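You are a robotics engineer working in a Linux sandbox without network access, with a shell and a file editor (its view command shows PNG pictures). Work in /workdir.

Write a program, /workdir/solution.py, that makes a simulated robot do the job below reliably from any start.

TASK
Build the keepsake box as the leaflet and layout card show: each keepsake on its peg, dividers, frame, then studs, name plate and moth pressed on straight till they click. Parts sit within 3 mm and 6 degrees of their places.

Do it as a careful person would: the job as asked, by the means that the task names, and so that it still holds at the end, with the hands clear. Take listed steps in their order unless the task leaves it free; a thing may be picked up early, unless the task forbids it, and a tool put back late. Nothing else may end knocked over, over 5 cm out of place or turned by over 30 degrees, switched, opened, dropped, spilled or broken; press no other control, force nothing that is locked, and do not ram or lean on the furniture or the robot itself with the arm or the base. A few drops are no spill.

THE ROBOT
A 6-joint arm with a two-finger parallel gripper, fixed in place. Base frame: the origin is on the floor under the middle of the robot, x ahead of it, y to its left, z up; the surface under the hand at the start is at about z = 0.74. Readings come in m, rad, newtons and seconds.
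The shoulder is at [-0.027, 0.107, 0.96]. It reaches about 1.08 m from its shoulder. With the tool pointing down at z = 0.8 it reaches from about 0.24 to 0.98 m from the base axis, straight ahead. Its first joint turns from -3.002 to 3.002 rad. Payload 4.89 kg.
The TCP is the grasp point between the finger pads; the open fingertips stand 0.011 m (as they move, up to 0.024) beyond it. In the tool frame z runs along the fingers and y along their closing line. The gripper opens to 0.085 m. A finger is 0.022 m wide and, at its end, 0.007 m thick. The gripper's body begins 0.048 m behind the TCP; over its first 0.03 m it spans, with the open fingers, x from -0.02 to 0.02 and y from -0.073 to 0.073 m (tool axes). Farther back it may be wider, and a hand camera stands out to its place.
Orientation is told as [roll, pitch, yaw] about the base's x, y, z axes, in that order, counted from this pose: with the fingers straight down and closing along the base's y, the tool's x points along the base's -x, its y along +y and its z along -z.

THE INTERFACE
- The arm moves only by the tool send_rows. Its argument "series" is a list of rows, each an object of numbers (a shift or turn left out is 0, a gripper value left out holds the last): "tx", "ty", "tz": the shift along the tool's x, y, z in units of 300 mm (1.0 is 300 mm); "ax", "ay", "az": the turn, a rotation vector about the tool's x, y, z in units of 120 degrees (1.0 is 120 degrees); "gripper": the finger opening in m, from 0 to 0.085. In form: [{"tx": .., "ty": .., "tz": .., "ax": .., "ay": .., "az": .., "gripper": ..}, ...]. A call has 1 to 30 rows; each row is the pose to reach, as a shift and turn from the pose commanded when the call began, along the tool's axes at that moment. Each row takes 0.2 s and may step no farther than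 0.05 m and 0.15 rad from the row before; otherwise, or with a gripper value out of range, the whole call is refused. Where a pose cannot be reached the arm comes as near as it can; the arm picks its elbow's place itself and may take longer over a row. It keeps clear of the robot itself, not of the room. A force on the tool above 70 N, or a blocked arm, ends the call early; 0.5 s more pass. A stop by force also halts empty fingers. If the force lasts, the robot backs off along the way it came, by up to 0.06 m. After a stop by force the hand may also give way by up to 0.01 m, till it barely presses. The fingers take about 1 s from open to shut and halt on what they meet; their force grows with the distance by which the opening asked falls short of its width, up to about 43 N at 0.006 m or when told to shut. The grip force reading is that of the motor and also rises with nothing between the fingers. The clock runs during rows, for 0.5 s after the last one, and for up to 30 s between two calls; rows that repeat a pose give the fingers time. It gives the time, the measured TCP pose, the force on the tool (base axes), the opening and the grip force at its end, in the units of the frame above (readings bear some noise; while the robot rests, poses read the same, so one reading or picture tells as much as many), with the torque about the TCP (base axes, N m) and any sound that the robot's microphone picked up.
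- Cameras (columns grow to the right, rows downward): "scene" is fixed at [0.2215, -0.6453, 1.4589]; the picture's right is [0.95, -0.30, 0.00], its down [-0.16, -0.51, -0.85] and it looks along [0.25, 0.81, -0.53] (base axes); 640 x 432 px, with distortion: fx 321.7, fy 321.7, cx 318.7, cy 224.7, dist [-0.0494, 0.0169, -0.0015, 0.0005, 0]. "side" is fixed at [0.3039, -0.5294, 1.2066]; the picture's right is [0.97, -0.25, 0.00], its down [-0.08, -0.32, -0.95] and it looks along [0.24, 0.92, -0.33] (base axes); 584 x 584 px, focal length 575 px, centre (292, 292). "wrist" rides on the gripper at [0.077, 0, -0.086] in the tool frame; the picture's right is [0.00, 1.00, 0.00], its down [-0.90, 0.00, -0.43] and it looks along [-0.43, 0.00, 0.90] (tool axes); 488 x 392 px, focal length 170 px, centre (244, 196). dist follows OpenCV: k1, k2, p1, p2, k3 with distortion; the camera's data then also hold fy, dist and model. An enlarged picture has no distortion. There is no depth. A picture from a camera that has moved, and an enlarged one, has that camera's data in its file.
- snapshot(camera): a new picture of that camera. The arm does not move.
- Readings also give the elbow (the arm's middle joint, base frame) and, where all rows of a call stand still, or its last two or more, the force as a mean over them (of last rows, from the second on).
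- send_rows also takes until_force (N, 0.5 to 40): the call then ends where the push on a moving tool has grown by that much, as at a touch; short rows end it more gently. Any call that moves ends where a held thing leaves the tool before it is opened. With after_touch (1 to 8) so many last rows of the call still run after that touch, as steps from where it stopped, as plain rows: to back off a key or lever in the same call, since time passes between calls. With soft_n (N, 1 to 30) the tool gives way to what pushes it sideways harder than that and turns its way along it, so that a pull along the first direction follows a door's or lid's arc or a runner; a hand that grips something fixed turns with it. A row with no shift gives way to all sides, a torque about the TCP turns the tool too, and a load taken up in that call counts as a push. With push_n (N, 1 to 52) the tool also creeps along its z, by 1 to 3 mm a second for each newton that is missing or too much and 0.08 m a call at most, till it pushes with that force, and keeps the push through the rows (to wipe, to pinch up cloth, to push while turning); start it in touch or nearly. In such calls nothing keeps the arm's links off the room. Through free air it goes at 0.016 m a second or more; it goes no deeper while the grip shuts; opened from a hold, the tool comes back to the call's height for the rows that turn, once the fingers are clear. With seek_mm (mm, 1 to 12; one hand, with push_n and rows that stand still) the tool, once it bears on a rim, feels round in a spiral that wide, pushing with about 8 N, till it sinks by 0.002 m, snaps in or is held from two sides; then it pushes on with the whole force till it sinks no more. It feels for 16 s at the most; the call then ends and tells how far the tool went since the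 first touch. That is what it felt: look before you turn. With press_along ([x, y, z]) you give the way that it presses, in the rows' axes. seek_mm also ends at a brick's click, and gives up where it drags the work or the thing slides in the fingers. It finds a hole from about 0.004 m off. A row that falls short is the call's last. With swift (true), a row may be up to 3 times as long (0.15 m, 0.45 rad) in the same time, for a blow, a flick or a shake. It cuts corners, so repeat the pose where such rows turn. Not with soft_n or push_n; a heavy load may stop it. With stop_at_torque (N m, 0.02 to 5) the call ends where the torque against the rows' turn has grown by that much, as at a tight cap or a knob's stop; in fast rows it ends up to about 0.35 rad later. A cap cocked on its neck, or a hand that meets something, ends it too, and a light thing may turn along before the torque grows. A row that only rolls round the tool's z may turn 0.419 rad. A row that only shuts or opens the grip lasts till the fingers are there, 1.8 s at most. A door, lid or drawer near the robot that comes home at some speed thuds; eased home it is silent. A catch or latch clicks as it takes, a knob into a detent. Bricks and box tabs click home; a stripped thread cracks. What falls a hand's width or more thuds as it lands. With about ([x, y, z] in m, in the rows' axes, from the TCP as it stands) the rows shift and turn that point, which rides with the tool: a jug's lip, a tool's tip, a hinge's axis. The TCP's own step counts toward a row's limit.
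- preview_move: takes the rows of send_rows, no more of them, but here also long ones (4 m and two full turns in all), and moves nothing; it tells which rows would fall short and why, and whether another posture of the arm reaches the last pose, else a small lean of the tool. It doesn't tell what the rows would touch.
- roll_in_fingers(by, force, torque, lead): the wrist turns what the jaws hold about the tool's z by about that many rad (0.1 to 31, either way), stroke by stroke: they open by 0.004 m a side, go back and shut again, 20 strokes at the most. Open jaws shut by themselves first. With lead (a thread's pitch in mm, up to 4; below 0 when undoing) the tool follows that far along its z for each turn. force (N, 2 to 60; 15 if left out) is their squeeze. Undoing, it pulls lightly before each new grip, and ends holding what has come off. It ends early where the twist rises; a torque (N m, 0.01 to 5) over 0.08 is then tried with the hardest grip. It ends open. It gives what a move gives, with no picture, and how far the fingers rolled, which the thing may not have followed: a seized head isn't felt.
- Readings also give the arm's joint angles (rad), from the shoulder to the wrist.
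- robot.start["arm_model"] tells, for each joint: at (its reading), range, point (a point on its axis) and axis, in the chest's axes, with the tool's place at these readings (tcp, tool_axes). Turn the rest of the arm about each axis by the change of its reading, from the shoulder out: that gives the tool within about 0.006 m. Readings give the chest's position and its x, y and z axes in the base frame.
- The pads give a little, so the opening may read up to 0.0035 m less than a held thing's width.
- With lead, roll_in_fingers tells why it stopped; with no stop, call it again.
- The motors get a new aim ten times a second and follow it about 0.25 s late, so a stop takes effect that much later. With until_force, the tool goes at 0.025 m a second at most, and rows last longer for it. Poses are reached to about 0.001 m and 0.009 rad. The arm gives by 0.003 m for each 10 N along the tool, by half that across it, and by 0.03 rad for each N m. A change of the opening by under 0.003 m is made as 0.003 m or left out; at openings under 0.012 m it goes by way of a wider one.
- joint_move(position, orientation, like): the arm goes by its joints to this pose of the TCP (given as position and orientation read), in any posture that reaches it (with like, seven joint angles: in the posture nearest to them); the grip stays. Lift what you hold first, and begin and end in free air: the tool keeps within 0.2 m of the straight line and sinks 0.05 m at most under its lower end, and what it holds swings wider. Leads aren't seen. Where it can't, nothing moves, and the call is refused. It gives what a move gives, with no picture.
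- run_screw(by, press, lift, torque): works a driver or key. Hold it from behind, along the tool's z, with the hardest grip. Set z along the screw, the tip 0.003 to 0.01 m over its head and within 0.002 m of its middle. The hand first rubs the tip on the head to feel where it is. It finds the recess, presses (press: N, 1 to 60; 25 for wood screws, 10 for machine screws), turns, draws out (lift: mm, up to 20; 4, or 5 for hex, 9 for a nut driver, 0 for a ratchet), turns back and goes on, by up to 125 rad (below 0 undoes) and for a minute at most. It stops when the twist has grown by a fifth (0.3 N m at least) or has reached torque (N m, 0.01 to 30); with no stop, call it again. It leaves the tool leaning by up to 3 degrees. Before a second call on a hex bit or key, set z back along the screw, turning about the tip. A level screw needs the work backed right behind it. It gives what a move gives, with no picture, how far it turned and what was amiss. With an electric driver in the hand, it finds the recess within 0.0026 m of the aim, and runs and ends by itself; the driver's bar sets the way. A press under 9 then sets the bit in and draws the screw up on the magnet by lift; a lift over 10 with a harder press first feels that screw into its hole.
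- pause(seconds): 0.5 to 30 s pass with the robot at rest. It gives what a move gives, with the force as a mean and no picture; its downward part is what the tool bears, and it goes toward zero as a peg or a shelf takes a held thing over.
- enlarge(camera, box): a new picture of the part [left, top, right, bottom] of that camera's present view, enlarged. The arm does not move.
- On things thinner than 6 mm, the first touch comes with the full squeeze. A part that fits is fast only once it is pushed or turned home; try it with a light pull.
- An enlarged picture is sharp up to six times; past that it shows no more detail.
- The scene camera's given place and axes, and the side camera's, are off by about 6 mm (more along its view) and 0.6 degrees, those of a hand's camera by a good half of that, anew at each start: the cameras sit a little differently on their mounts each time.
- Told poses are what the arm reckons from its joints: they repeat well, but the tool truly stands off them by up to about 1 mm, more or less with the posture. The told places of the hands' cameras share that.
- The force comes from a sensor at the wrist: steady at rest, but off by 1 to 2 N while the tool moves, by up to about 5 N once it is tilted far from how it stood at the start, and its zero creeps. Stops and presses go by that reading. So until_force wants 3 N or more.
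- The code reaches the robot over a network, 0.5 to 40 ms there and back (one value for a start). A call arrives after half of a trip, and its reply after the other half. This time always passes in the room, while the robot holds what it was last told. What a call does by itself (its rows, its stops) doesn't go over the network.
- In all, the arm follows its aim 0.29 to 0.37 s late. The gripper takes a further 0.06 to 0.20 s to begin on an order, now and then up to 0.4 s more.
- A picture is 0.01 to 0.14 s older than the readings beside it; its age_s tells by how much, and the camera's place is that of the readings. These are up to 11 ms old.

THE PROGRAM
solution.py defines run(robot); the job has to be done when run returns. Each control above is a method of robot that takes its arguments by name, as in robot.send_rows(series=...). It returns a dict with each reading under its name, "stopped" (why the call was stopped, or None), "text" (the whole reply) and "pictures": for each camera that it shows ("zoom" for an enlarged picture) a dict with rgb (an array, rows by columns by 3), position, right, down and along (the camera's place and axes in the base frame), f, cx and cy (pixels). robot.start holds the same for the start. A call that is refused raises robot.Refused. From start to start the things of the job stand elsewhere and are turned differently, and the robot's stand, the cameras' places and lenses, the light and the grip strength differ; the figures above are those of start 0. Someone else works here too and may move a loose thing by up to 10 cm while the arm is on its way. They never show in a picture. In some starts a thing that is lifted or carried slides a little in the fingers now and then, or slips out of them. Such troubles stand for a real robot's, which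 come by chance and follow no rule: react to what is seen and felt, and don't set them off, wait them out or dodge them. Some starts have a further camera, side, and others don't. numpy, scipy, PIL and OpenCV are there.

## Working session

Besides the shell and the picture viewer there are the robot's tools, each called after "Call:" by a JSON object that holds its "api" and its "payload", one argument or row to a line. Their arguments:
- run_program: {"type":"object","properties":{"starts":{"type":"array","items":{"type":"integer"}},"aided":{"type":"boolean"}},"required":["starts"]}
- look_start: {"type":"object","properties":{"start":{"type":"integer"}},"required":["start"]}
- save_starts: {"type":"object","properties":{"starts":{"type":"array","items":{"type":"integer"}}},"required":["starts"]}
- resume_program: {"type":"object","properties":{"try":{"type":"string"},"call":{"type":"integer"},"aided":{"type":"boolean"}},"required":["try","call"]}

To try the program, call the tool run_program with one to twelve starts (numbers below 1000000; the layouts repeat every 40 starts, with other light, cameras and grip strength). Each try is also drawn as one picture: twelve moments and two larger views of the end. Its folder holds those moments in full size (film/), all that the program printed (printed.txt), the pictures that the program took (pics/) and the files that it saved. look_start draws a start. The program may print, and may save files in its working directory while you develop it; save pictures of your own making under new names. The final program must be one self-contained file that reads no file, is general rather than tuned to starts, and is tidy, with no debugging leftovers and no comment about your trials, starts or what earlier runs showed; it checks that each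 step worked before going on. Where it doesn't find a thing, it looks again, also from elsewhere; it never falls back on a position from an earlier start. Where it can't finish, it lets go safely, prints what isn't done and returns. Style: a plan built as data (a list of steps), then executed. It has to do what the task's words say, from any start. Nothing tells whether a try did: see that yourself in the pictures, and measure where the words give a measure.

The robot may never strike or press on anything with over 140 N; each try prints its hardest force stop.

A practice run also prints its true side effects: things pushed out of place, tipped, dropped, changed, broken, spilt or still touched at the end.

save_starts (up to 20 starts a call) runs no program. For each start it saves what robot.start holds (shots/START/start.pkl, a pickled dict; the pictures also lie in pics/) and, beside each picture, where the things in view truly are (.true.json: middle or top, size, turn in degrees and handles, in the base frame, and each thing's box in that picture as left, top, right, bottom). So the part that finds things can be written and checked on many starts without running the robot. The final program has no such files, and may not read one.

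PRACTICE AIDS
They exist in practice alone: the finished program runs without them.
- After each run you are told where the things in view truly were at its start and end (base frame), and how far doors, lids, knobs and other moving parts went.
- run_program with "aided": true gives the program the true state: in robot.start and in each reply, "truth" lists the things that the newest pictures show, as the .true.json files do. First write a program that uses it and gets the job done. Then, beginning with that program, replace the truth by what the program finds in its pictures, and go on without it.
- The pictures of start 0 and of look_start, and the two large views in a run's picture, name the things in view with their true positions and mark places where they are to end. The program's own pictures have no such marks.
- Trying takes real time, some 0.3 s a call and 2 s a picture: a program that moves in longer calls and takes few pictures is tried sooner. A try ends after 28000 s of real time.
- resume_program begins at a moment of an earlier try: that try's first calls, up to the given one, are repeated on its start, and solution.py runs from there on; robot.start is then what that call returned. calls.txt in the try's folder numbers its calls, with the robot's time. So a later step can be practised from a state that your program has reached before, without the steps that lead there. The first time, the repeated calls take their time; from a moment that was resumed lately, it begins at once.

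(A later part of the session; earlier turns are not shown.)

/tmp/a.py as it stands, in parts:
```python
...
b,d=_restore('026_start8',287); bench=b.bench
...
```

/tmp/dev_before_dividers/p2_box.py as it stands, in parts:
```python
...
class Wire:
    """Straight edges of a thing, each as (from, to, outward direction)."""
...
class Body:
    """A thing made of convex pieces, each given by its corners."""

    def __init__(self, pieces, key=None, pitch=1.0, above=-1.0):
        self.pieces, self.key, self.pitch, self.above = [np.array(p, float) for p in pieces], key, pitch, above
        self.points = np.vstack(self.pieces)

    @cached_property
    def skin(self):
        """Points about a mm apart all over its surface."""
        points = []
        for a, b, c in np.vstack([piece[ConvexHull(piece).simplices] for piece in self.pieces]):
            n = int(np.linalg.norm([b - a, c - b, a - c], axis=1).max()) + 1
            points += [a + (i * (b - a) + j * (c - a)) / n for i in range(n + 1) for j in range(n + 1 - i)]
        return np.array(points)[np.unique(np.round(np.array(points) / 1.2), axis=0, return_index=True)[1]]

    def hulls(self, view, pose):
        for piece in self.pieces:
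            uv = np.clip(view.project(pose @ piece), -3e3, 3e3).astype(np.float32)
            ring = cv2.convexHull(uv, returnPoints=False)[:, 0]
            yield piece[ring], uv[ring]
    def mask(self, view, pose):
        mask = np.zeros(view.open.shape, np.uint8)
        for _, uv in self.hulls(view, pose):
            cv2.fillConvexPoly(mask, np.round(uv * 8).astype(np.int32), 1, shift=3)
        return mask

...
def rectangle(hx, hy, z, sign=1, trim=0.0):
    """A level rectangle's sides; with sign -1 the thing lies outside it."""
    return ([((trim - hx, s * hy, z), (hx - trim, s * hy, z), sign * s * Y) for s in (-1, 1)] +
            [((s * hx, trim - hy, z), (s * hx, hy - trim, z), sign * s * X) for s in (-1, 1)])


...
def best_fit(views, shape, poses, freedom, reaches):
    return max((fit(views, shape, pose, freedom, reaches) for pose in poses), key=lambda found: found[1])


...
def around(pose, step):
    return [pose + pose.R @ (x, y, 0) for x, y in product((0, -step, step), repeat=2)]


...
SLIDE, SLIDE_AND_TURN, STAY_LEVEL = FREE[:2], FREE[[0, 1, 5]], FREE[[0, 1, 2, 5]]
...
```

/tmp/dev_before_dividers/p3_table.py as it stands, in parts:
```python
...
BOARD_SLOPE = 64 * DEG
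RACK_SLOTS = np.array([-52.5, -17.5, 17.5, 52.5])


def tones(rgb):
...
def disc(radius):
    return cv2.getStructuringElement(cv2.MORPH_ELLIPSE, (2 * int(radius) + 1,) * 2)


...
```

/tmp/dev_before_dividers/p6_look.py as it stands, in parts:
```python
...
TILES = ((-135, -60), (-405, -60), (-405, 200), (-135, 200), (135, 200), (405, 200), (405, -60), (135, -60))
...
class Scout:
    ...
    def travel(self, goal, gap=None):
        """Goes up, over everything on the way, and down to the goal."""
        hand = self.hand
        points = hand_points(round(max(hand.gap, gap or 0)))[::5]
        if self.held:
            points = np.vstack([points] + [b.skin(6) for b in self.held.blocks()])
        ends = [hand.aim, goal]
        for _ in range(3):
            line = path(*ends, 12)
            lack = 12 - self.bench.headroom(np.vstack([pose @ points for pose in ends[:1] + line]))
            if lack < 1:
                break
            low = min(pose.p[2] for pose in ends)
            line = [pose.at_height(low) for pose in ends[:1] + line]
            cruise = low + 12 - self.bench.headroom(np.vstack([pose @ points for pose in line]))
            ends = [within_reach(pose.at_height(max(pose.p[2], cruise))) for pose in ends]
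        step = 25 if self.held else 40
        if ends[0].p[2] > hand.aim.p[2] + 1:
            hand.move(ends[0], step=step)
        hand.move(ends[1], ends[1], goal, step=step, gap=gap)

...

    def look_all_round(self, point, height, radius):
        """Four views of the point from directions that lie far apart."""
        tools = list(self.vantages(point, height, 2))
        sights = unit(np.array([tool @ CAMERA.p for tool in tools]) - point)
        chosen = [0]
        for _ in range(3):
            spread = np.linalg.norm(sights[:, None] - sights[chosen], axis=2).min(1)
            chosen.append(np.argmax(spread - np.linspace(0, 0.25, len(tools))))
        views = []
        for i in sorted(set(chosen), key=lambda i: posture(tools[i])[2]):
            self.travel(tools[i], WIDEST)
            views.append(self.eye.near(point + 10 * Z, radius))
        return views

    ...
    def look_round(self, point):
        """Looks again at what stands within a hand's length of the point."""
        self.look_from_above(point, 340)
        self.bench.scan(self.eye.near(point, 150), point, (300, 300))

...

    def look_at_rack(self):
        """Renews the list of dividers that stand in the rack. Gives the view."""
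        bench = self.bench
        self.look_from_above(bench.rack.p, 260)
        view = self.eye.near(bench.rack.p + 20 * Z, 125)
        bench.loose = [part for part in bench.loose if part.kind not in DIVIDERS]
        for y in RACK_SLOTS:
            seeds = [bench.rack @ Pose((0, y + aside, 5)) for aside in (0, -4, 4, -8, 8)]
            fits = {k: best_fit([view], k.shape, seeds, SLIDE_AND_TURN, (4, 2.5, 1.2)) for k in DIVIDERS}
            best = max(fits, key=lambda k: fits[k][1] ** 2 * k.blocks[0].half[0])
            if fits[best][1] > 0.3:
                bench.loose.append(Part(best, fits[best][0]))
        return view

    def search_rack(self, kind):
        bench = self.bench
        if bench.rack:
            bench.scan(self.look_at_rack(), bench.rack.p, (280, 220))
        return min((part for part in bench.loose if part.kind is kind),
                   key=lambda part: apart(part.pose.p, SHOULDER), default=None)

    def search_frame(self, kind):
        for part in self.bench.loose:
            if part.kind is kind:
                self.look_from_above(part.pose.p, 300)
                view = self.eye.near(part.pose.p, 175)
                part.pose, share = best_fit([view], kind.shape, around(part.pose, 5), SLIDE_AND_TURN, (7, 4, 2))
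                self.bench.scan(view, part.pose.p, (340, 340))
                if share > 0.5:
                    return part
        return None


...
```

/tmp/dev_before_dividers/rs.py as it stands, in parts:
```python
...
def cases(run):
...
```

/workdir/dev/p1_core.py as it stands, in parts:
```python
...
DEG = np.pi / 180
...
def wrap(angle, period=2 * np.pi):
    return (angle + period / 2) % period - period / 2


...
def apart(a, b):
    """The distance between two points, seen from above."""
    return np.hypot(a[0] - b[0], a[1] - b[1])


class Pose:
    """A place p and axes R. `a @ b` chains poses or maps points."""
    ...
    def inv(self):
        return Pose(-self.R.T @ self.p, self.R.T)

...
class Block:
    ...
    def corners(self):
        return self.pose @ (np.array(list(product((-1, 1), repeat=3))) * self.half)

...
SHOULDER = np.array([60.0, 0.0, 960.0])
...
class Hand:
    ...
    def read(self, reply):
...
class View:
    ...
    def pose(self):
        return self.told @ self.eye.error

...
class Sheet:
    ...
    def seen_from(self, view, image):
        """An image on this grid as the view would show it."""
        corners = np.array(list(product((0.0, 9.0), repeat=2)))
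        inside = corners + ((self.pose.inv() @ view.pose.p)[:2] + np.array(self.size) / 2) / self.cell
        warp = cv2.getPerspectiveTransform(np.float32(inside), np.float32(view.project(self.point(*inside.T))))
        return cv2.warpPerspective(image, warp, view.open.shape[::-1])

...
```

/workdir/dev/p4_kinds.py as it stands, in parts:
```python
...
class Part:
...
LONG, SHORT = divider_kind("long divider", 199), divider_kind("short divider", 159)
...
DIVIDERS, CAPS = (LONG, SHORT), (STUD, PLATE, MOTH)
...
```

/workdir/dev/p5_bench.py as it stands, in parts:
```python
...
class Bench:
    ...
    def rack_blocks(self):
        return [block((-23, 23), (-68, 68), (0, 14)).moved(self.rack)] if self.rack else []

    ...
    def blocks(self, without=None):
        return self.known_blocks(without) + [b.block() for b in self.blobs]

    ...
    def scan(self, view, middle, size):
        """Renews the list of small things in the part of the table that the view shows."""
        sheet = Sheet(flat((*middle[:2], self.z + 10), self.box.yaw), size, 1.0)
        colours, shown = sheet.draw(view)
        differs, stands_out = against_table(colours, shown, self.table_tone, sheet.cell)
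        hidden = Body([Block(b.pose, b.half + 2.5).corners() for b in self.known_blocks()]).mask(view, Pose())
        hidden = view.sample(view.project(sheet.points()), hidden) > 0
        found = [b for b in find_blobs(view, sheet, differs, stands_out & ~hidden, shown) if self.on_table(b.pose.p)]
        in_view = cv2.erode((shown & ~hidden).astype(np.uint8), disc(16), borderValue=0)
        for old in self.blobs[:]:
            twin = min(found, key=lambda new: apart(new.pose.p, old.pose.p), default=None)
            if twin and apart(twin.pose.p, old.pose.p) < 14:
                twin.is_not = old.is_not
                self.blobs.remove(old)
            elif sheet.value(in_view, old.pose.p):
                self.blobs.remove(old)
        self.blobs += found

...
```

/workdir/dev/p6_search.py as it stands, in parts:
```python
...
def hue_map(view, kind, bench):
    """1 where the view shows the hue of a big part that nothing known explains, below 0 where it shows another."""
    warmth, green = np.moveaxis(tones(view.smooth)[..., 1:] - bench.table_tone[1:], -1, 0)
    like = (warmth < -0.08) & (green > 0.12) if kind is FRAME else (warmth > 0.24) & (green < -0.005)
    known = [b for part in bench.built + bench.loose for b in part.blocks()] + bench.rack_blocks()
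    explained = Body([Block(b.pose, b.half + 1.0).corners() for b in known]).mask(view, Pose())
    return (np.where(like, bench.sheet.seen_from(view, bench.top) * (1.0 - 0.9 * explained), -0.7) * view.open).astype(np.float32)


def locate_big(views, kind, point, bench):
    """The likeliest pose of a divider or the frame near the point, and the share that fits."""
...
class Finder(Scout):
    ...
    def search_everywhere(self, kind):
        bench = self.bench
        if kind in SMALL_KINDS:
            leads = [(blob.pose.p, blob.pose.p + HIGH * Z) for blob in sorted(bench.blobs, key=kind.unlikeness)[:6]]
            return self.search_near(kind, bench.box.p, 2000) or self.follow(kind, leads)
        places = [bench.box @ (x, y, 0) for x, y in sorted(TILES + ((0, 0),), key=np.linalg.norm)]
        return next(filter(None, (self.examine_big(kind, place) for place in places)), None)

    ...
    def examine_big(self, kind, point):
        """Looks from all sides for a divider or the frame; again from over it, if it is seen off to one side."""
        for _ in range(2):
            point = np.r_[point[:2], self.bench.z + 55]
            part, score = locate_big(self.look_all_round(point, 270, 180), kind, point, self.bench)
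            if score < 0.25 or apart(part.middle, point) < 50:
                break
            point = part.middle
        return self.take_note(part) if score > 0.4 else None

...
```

View /workdir/pics/m.png

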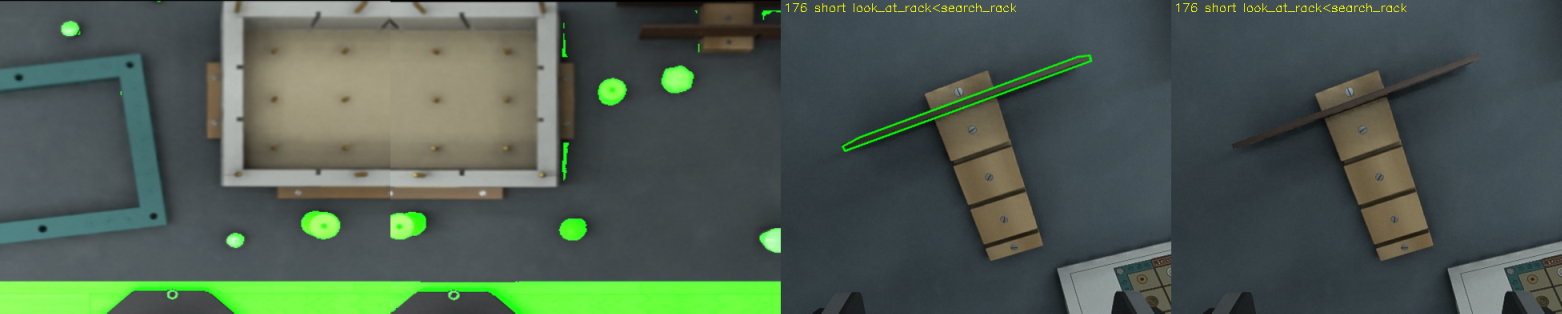

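```bash
cd /workdir; python3 - <<'E'
def sub(f,a,b):
    s=open('dev/'+f).read(); assert s.count(a)==1,(f,a,s.count(a)); open('dev/'+f,'w').write(s.replace(a,b))
def between(f,a,b,new):
    s=open('dev/'+f).read(); i=s.index(a); j=s.index(b,i) if b else len(s); open('dev/'+f,'w').write(s[:i]+new+s[j:])
sub('p5_bench.py','''        in_view = cv2.erode((shown & ~hidden).astype(np.uint8), disc(16), borderValue=0)
''','''        in_view = cv2.erode(shown.astype(np.uint8), disc(42), borderValue=0) > cv2.dilate(hidden.astype(np.uint8), disc(16))
''')
sub('p5_bench.py','(-68, 68), (0, 14))','(-71, 71), (0, 14))')
sub('p3_table.py','''RACK_SLOTS = np.array([-52.5, -17.5, 17.5, 52.5])
''','''RACK_SLOTS = np.array([-52.5, -17.5, 17.5, 52.5])
RACK_TOP = Wire(rectangle(22, 70, 14, trim=2), key=(1, 0.3, -0.5), pitch=2)
''')
sub('p6_look.py','''    def look_all_round(self, point, height, radius):
        """Four views of the point from directions that lie far apart."""''','''    def look_all_round(self, point, height, radius, count=4):
        """Views of the point from directions that lie far apart."""''')
sub('p6_look.py','''        for _ in range(3):
            spread''','''        for _ in range(count - 1):
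            spread''')
between('p6_look.py','    def look_at_rack(self','    def search_frame','''    def look_at_rack(self):
        """Renews the list of dividers that stand in the rack."""
        bench = self.bench
        views = self.look_all_round(bench.rack.p + 30 * Z, 230, 125, 3)
        rack, share = best_fit(views, RACK_TOP, around(bench.rack, 4), SLIDE_AND_TURN, (5, 2.5, 1.2))
        bench.rack = rack if share > 0.3 else bench.rack
        bench.loose = [part for part in bench.loose if part.kind not in DIVIDERS]
        for y in RACK_SLOTS:
            seeds = [bench.rack @ Pose((along, y + aside, 5)) for along, aside in ((0, 0), (0, -4), (0, 4), (-5, 0), (5, 0))]
            fits = {k: best_fit(views, k.shape, seeds, SLIDE_AND_TURN, (4, 2.5, 1.2)) for k in DIVIDERS}
            best = max(fits, key=lambda k: fits[k][1] ** 2 * k.blocks[0].half[0])
            if fits[best][1] > 0.3:
                bench.loose.append(Part(best, fits[best][0]))

    def search_rack(self, kind):
        bench = self.bench
        if bench.rack:
            self.look_at_rack()
            self.look_round(bench.rack.p)
        return min((part for part in bench.loose if part.kind is kind),
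                   key=lambda part: apart(part.pose.p, SHOULDER), default=None)

''')
sub('p6_search.py','''    return (np.where(like, bench.sheet.seen_from(view, bench.top) * (1.0 - 0.9 * explained), -0.7) * view.open).astype(np.float32)
''','''    table = bench.sheet.seen_from(view, bench.top) > Body([b.corners() for b in bench.boards]).mask(view, Pose())
    return (np.where(like, table * (1.0 - 0.9 * explained), -0.7) * view.open).astype(np.float32)
''')
sub('p2_box.py','''        self.points = np.vstack(self.pieces)

''','''
    @cached_property
    def points(self):
        return np.vstack(self.pieces)

''')
sub('p6_search.py','''            part, score = locate_big(self.look_all_round(point, 270, 180), kind, point, self.bench)
''','''            views = self.look_all_round(point, 270, 180)
            part, score = locate_big(views, kind, point, self.bench)
''')
sub('p6_search.py','if score > 0.4 else None','if score > 0.4 and len(views) > 1 else None')
sub('p6_search.py','''        places = [bench.box @ (x, y, 0) for x, y in sorted(TILES + ((0, 0),), key=np.linalg.norm)]''',
'''        places = [pose.p for pose in (bench.rack, bench.box) if pose] + [bench.box @ (x, y, 0) for x, y in TILES]''')
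E
cat > /tmp/e7.py <<'E'
exec(open('/workdir/dev/rs.py').read())
for run,calls in {'031_start3':(537,786),'031_start10':(470,942),'032_start47':(381,399),'032_start52':(452,563),'033_start57':(477,),'033_start51':(477,)}.items():
    for c,n,l in cases(run):
        if c in calls:
            views,kind,where,bench=l(); views=views[:3]
            for L in (68,70,72):
                W=Wire(rectangle(22, L, 14, trim=2), key=(1, 0.3, -0.5), pitch=2)
                rack, share = best_fit(views, W, around(bench.rack, 4), SLIDE_AND_TURN, (5, 2.5, 1.2))
                print(L,(bench.box.inv()@rack.p)[:2],'%.1f %.2f'%(wrap(rack.yaw-bench.box.yaw,np.pi)/DEG,share),end=' | ')
            rack, share = best_fit(views, RACK_TOP, around(bench.rack, 4), SLIDE_AND_TURN, (5, 2.5, 1.2))
            o=[]
            for y in RACK_SLOTS:
                seeds = [rack @ Pose((along, y + aside, 5)) for along, aside in ((0, 0), (0, -4), (0, 4), (-5, 0), (5, 0))]
                fits = {k: best_fit(views, k.shape, seeds, SLIDE_AND_TURN, (4, 2.5, 1.2)) for k in DIVIDERS}
                o.append('%.2f/%.2f'%(fits[LONG][1],fits[SHORT][1]))
            print(*o)
E
python3 /tmp/e7.py
```

```text
68 [261.88 120.83] 0.0 0.65 | 70 [261.89 122.82] 0.0 0.62 | 72 [261.88 124.82] 0.0 0.61 | 0.04/0.05 0.03/0.04 0.47/0.62 0.05/0.05
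68 [261.53 120.3 ] 0.0 0.58 | 70 [261.52 122.29] 0.1 0.57 | 72 [261.51 124.29] 0.1 0.55 | 0.04/0.05 0.04/0.05 0.03/0.05 0.03/0.04
68 [262.83 120.61] -0.1 0.62 | 70 [262.83 122.63] -0.1 0.57 | 72 [262.84 124.64] -0.1 0.56 | 0.35/0.48 0.05/0.06 0.41/0.47 0.57/0.47
68 [262.75 121.03] 0.0 0.49 | 70 [262.82 123.02] 0.1 0.49 | 72 [262.75 125.08] -0.0 0.47 | 0.05/0.06 0.05/0.06 0.32/0.43 0.03/0.03
68 [261.77 120.87] -0.0 0.42 | 70 [261.77 122.86] -0.0 0.43 | 72 [261.76 124.85] -0.0 0.41 | 0.30/0.40 0.15/0.15 0.23/0.29 0.37/0.32
68 [261.52 120.93] 0.0 0.46 | 70 [261.52 122.94] 0.0 0.46 | 72 [261.5  124.96] 0.0 0.44 | 0.30/0.41 0.10/0.11 0.18/0.23 0.41/0.36
68 [261.42 117.52] 0.1 0.55 | 70 [261.41 122.97] 0.0 0.54 | 72 [261.43 124.98] 0.0 0.53 | 0.04/0.05 0.03/0.05 0.48/0.61 0.06/0.07
68 [261.41 117.72] 0.1 0.60 | 70 [261.41 115.73] 0.1 0.60 | 72 [261.45 125.16] -0.0 0.58 | 0.07/0.09 0.03/0.04 0.04/0.05 0.02/0.02
68 [262.31 121.32] -0.0 0.56 | 70 [262.33 123.34] -0.1 0.55 | 72 [262.31 125.34] -0.1 0.54 | 0.27/0.34 0.07/0.09 0.07/0.09 0.05/0.06
68 [263.07 121.41] 0.0 0.51 | 70 [263.07 123.43] 0.0 0.51 | 72 [263.08 125.4 ] 0.0 0.52 | 0.06/0.15 0.06/0.08 0.40/0.50 0.06/0.07
```

```bash
cd /workdir && ls dev && grep -n "RACK_TOP\|71" dev/p*.py | head -20 && cat /tmp/e7.py
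```

```text
a_grasp.py
a_ident.py
a_model.py
a_model2.py
a_rack.py
a_survey.py
a_sv.py
base0.py
build.sh
g1.py
g2.py
g3.py
g4.py
g5.py
g6.py
lg.sh
lib.py
mont.py
p1_core.py
p2_box.py
p3_table.py
p4_kinds.py
p5_bench.py
p6_look.py
p6_search.py
p7_handle.py
p8_build.py
rs.py
shim.py
show.py
sm.sh
t_1.py
t_2.py
t_3.py
t_drop.py
t_goon.py
t_look.py
t_survey.py
t_x.py
v.py
v0.py
x0.npy
x1.npy
dev/p3_table.py:5:RACK_TOP = Wire(rectangle(22, 70, 14, trim=2), key=(1, 0.3, -0.5), pitch=2)
dev/p5_bench.py:35:        return [block((-23, 23), (-71, 71), (0, 14)).moved(self.rack)] if self.rack else []
dev/p6_look.py:164:        rack, share = best_fit(views, RACK_TOP, around(bench.rack, 4), SLIDE_AND_TURN, (5, 2.5, 1.2))
exec(open('/workdir/dev/rs.py').read())
for run,calls in {'031_start3':(537,786),'031_start10':(470,942),'032_start47':(381,399),'032_start52':(452,563),'033_start57':(477,),'033_start51':(477,)}.items():
    for c,n,l in cases(run):
        if c in calls:
            views,kind,where,bench=l(); views=views[:3]
            for L in (68,70,72):
                W=Wire(rectangle(22, L, 14, trim=2), key=(1, 0.3, -0.5), pitch=2)
                rack, share = best_fit(views, W, around(bench.rack, 4), SLIDE_AND_TURN, (5, 2.5, 1.2))
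                print(L,(bench.box.inv()@rack.p)[:2],'%.1f %.2f'%(wrap(rack.yaw-bench.box.yaw,np.pi)/DEG,share),end=' | ')
            rack, share = best_fit(views, RACK_TOP, around(bench.rack, 4), SLIDE_AND_TURN, (5, 2.5, 1.2))
            o=[]
            for y in RACK_SLOTS:
                seeds = [rack @ Pose((along, y + aside, 5)) for along, aside in ((0, 0), (0, -4), (0, 4), (-5, 0), (5, 0))]
                fits = {k: best_fit(views, k.shape, seeds, SLIDE_AND_TURN, (4, 2.5, 1.2)) for k in DIVIDERS}
                o.append('%.2f/%.2f'%(fits[LONG][1],fits[SHORT][1]))
            print(*o)
```

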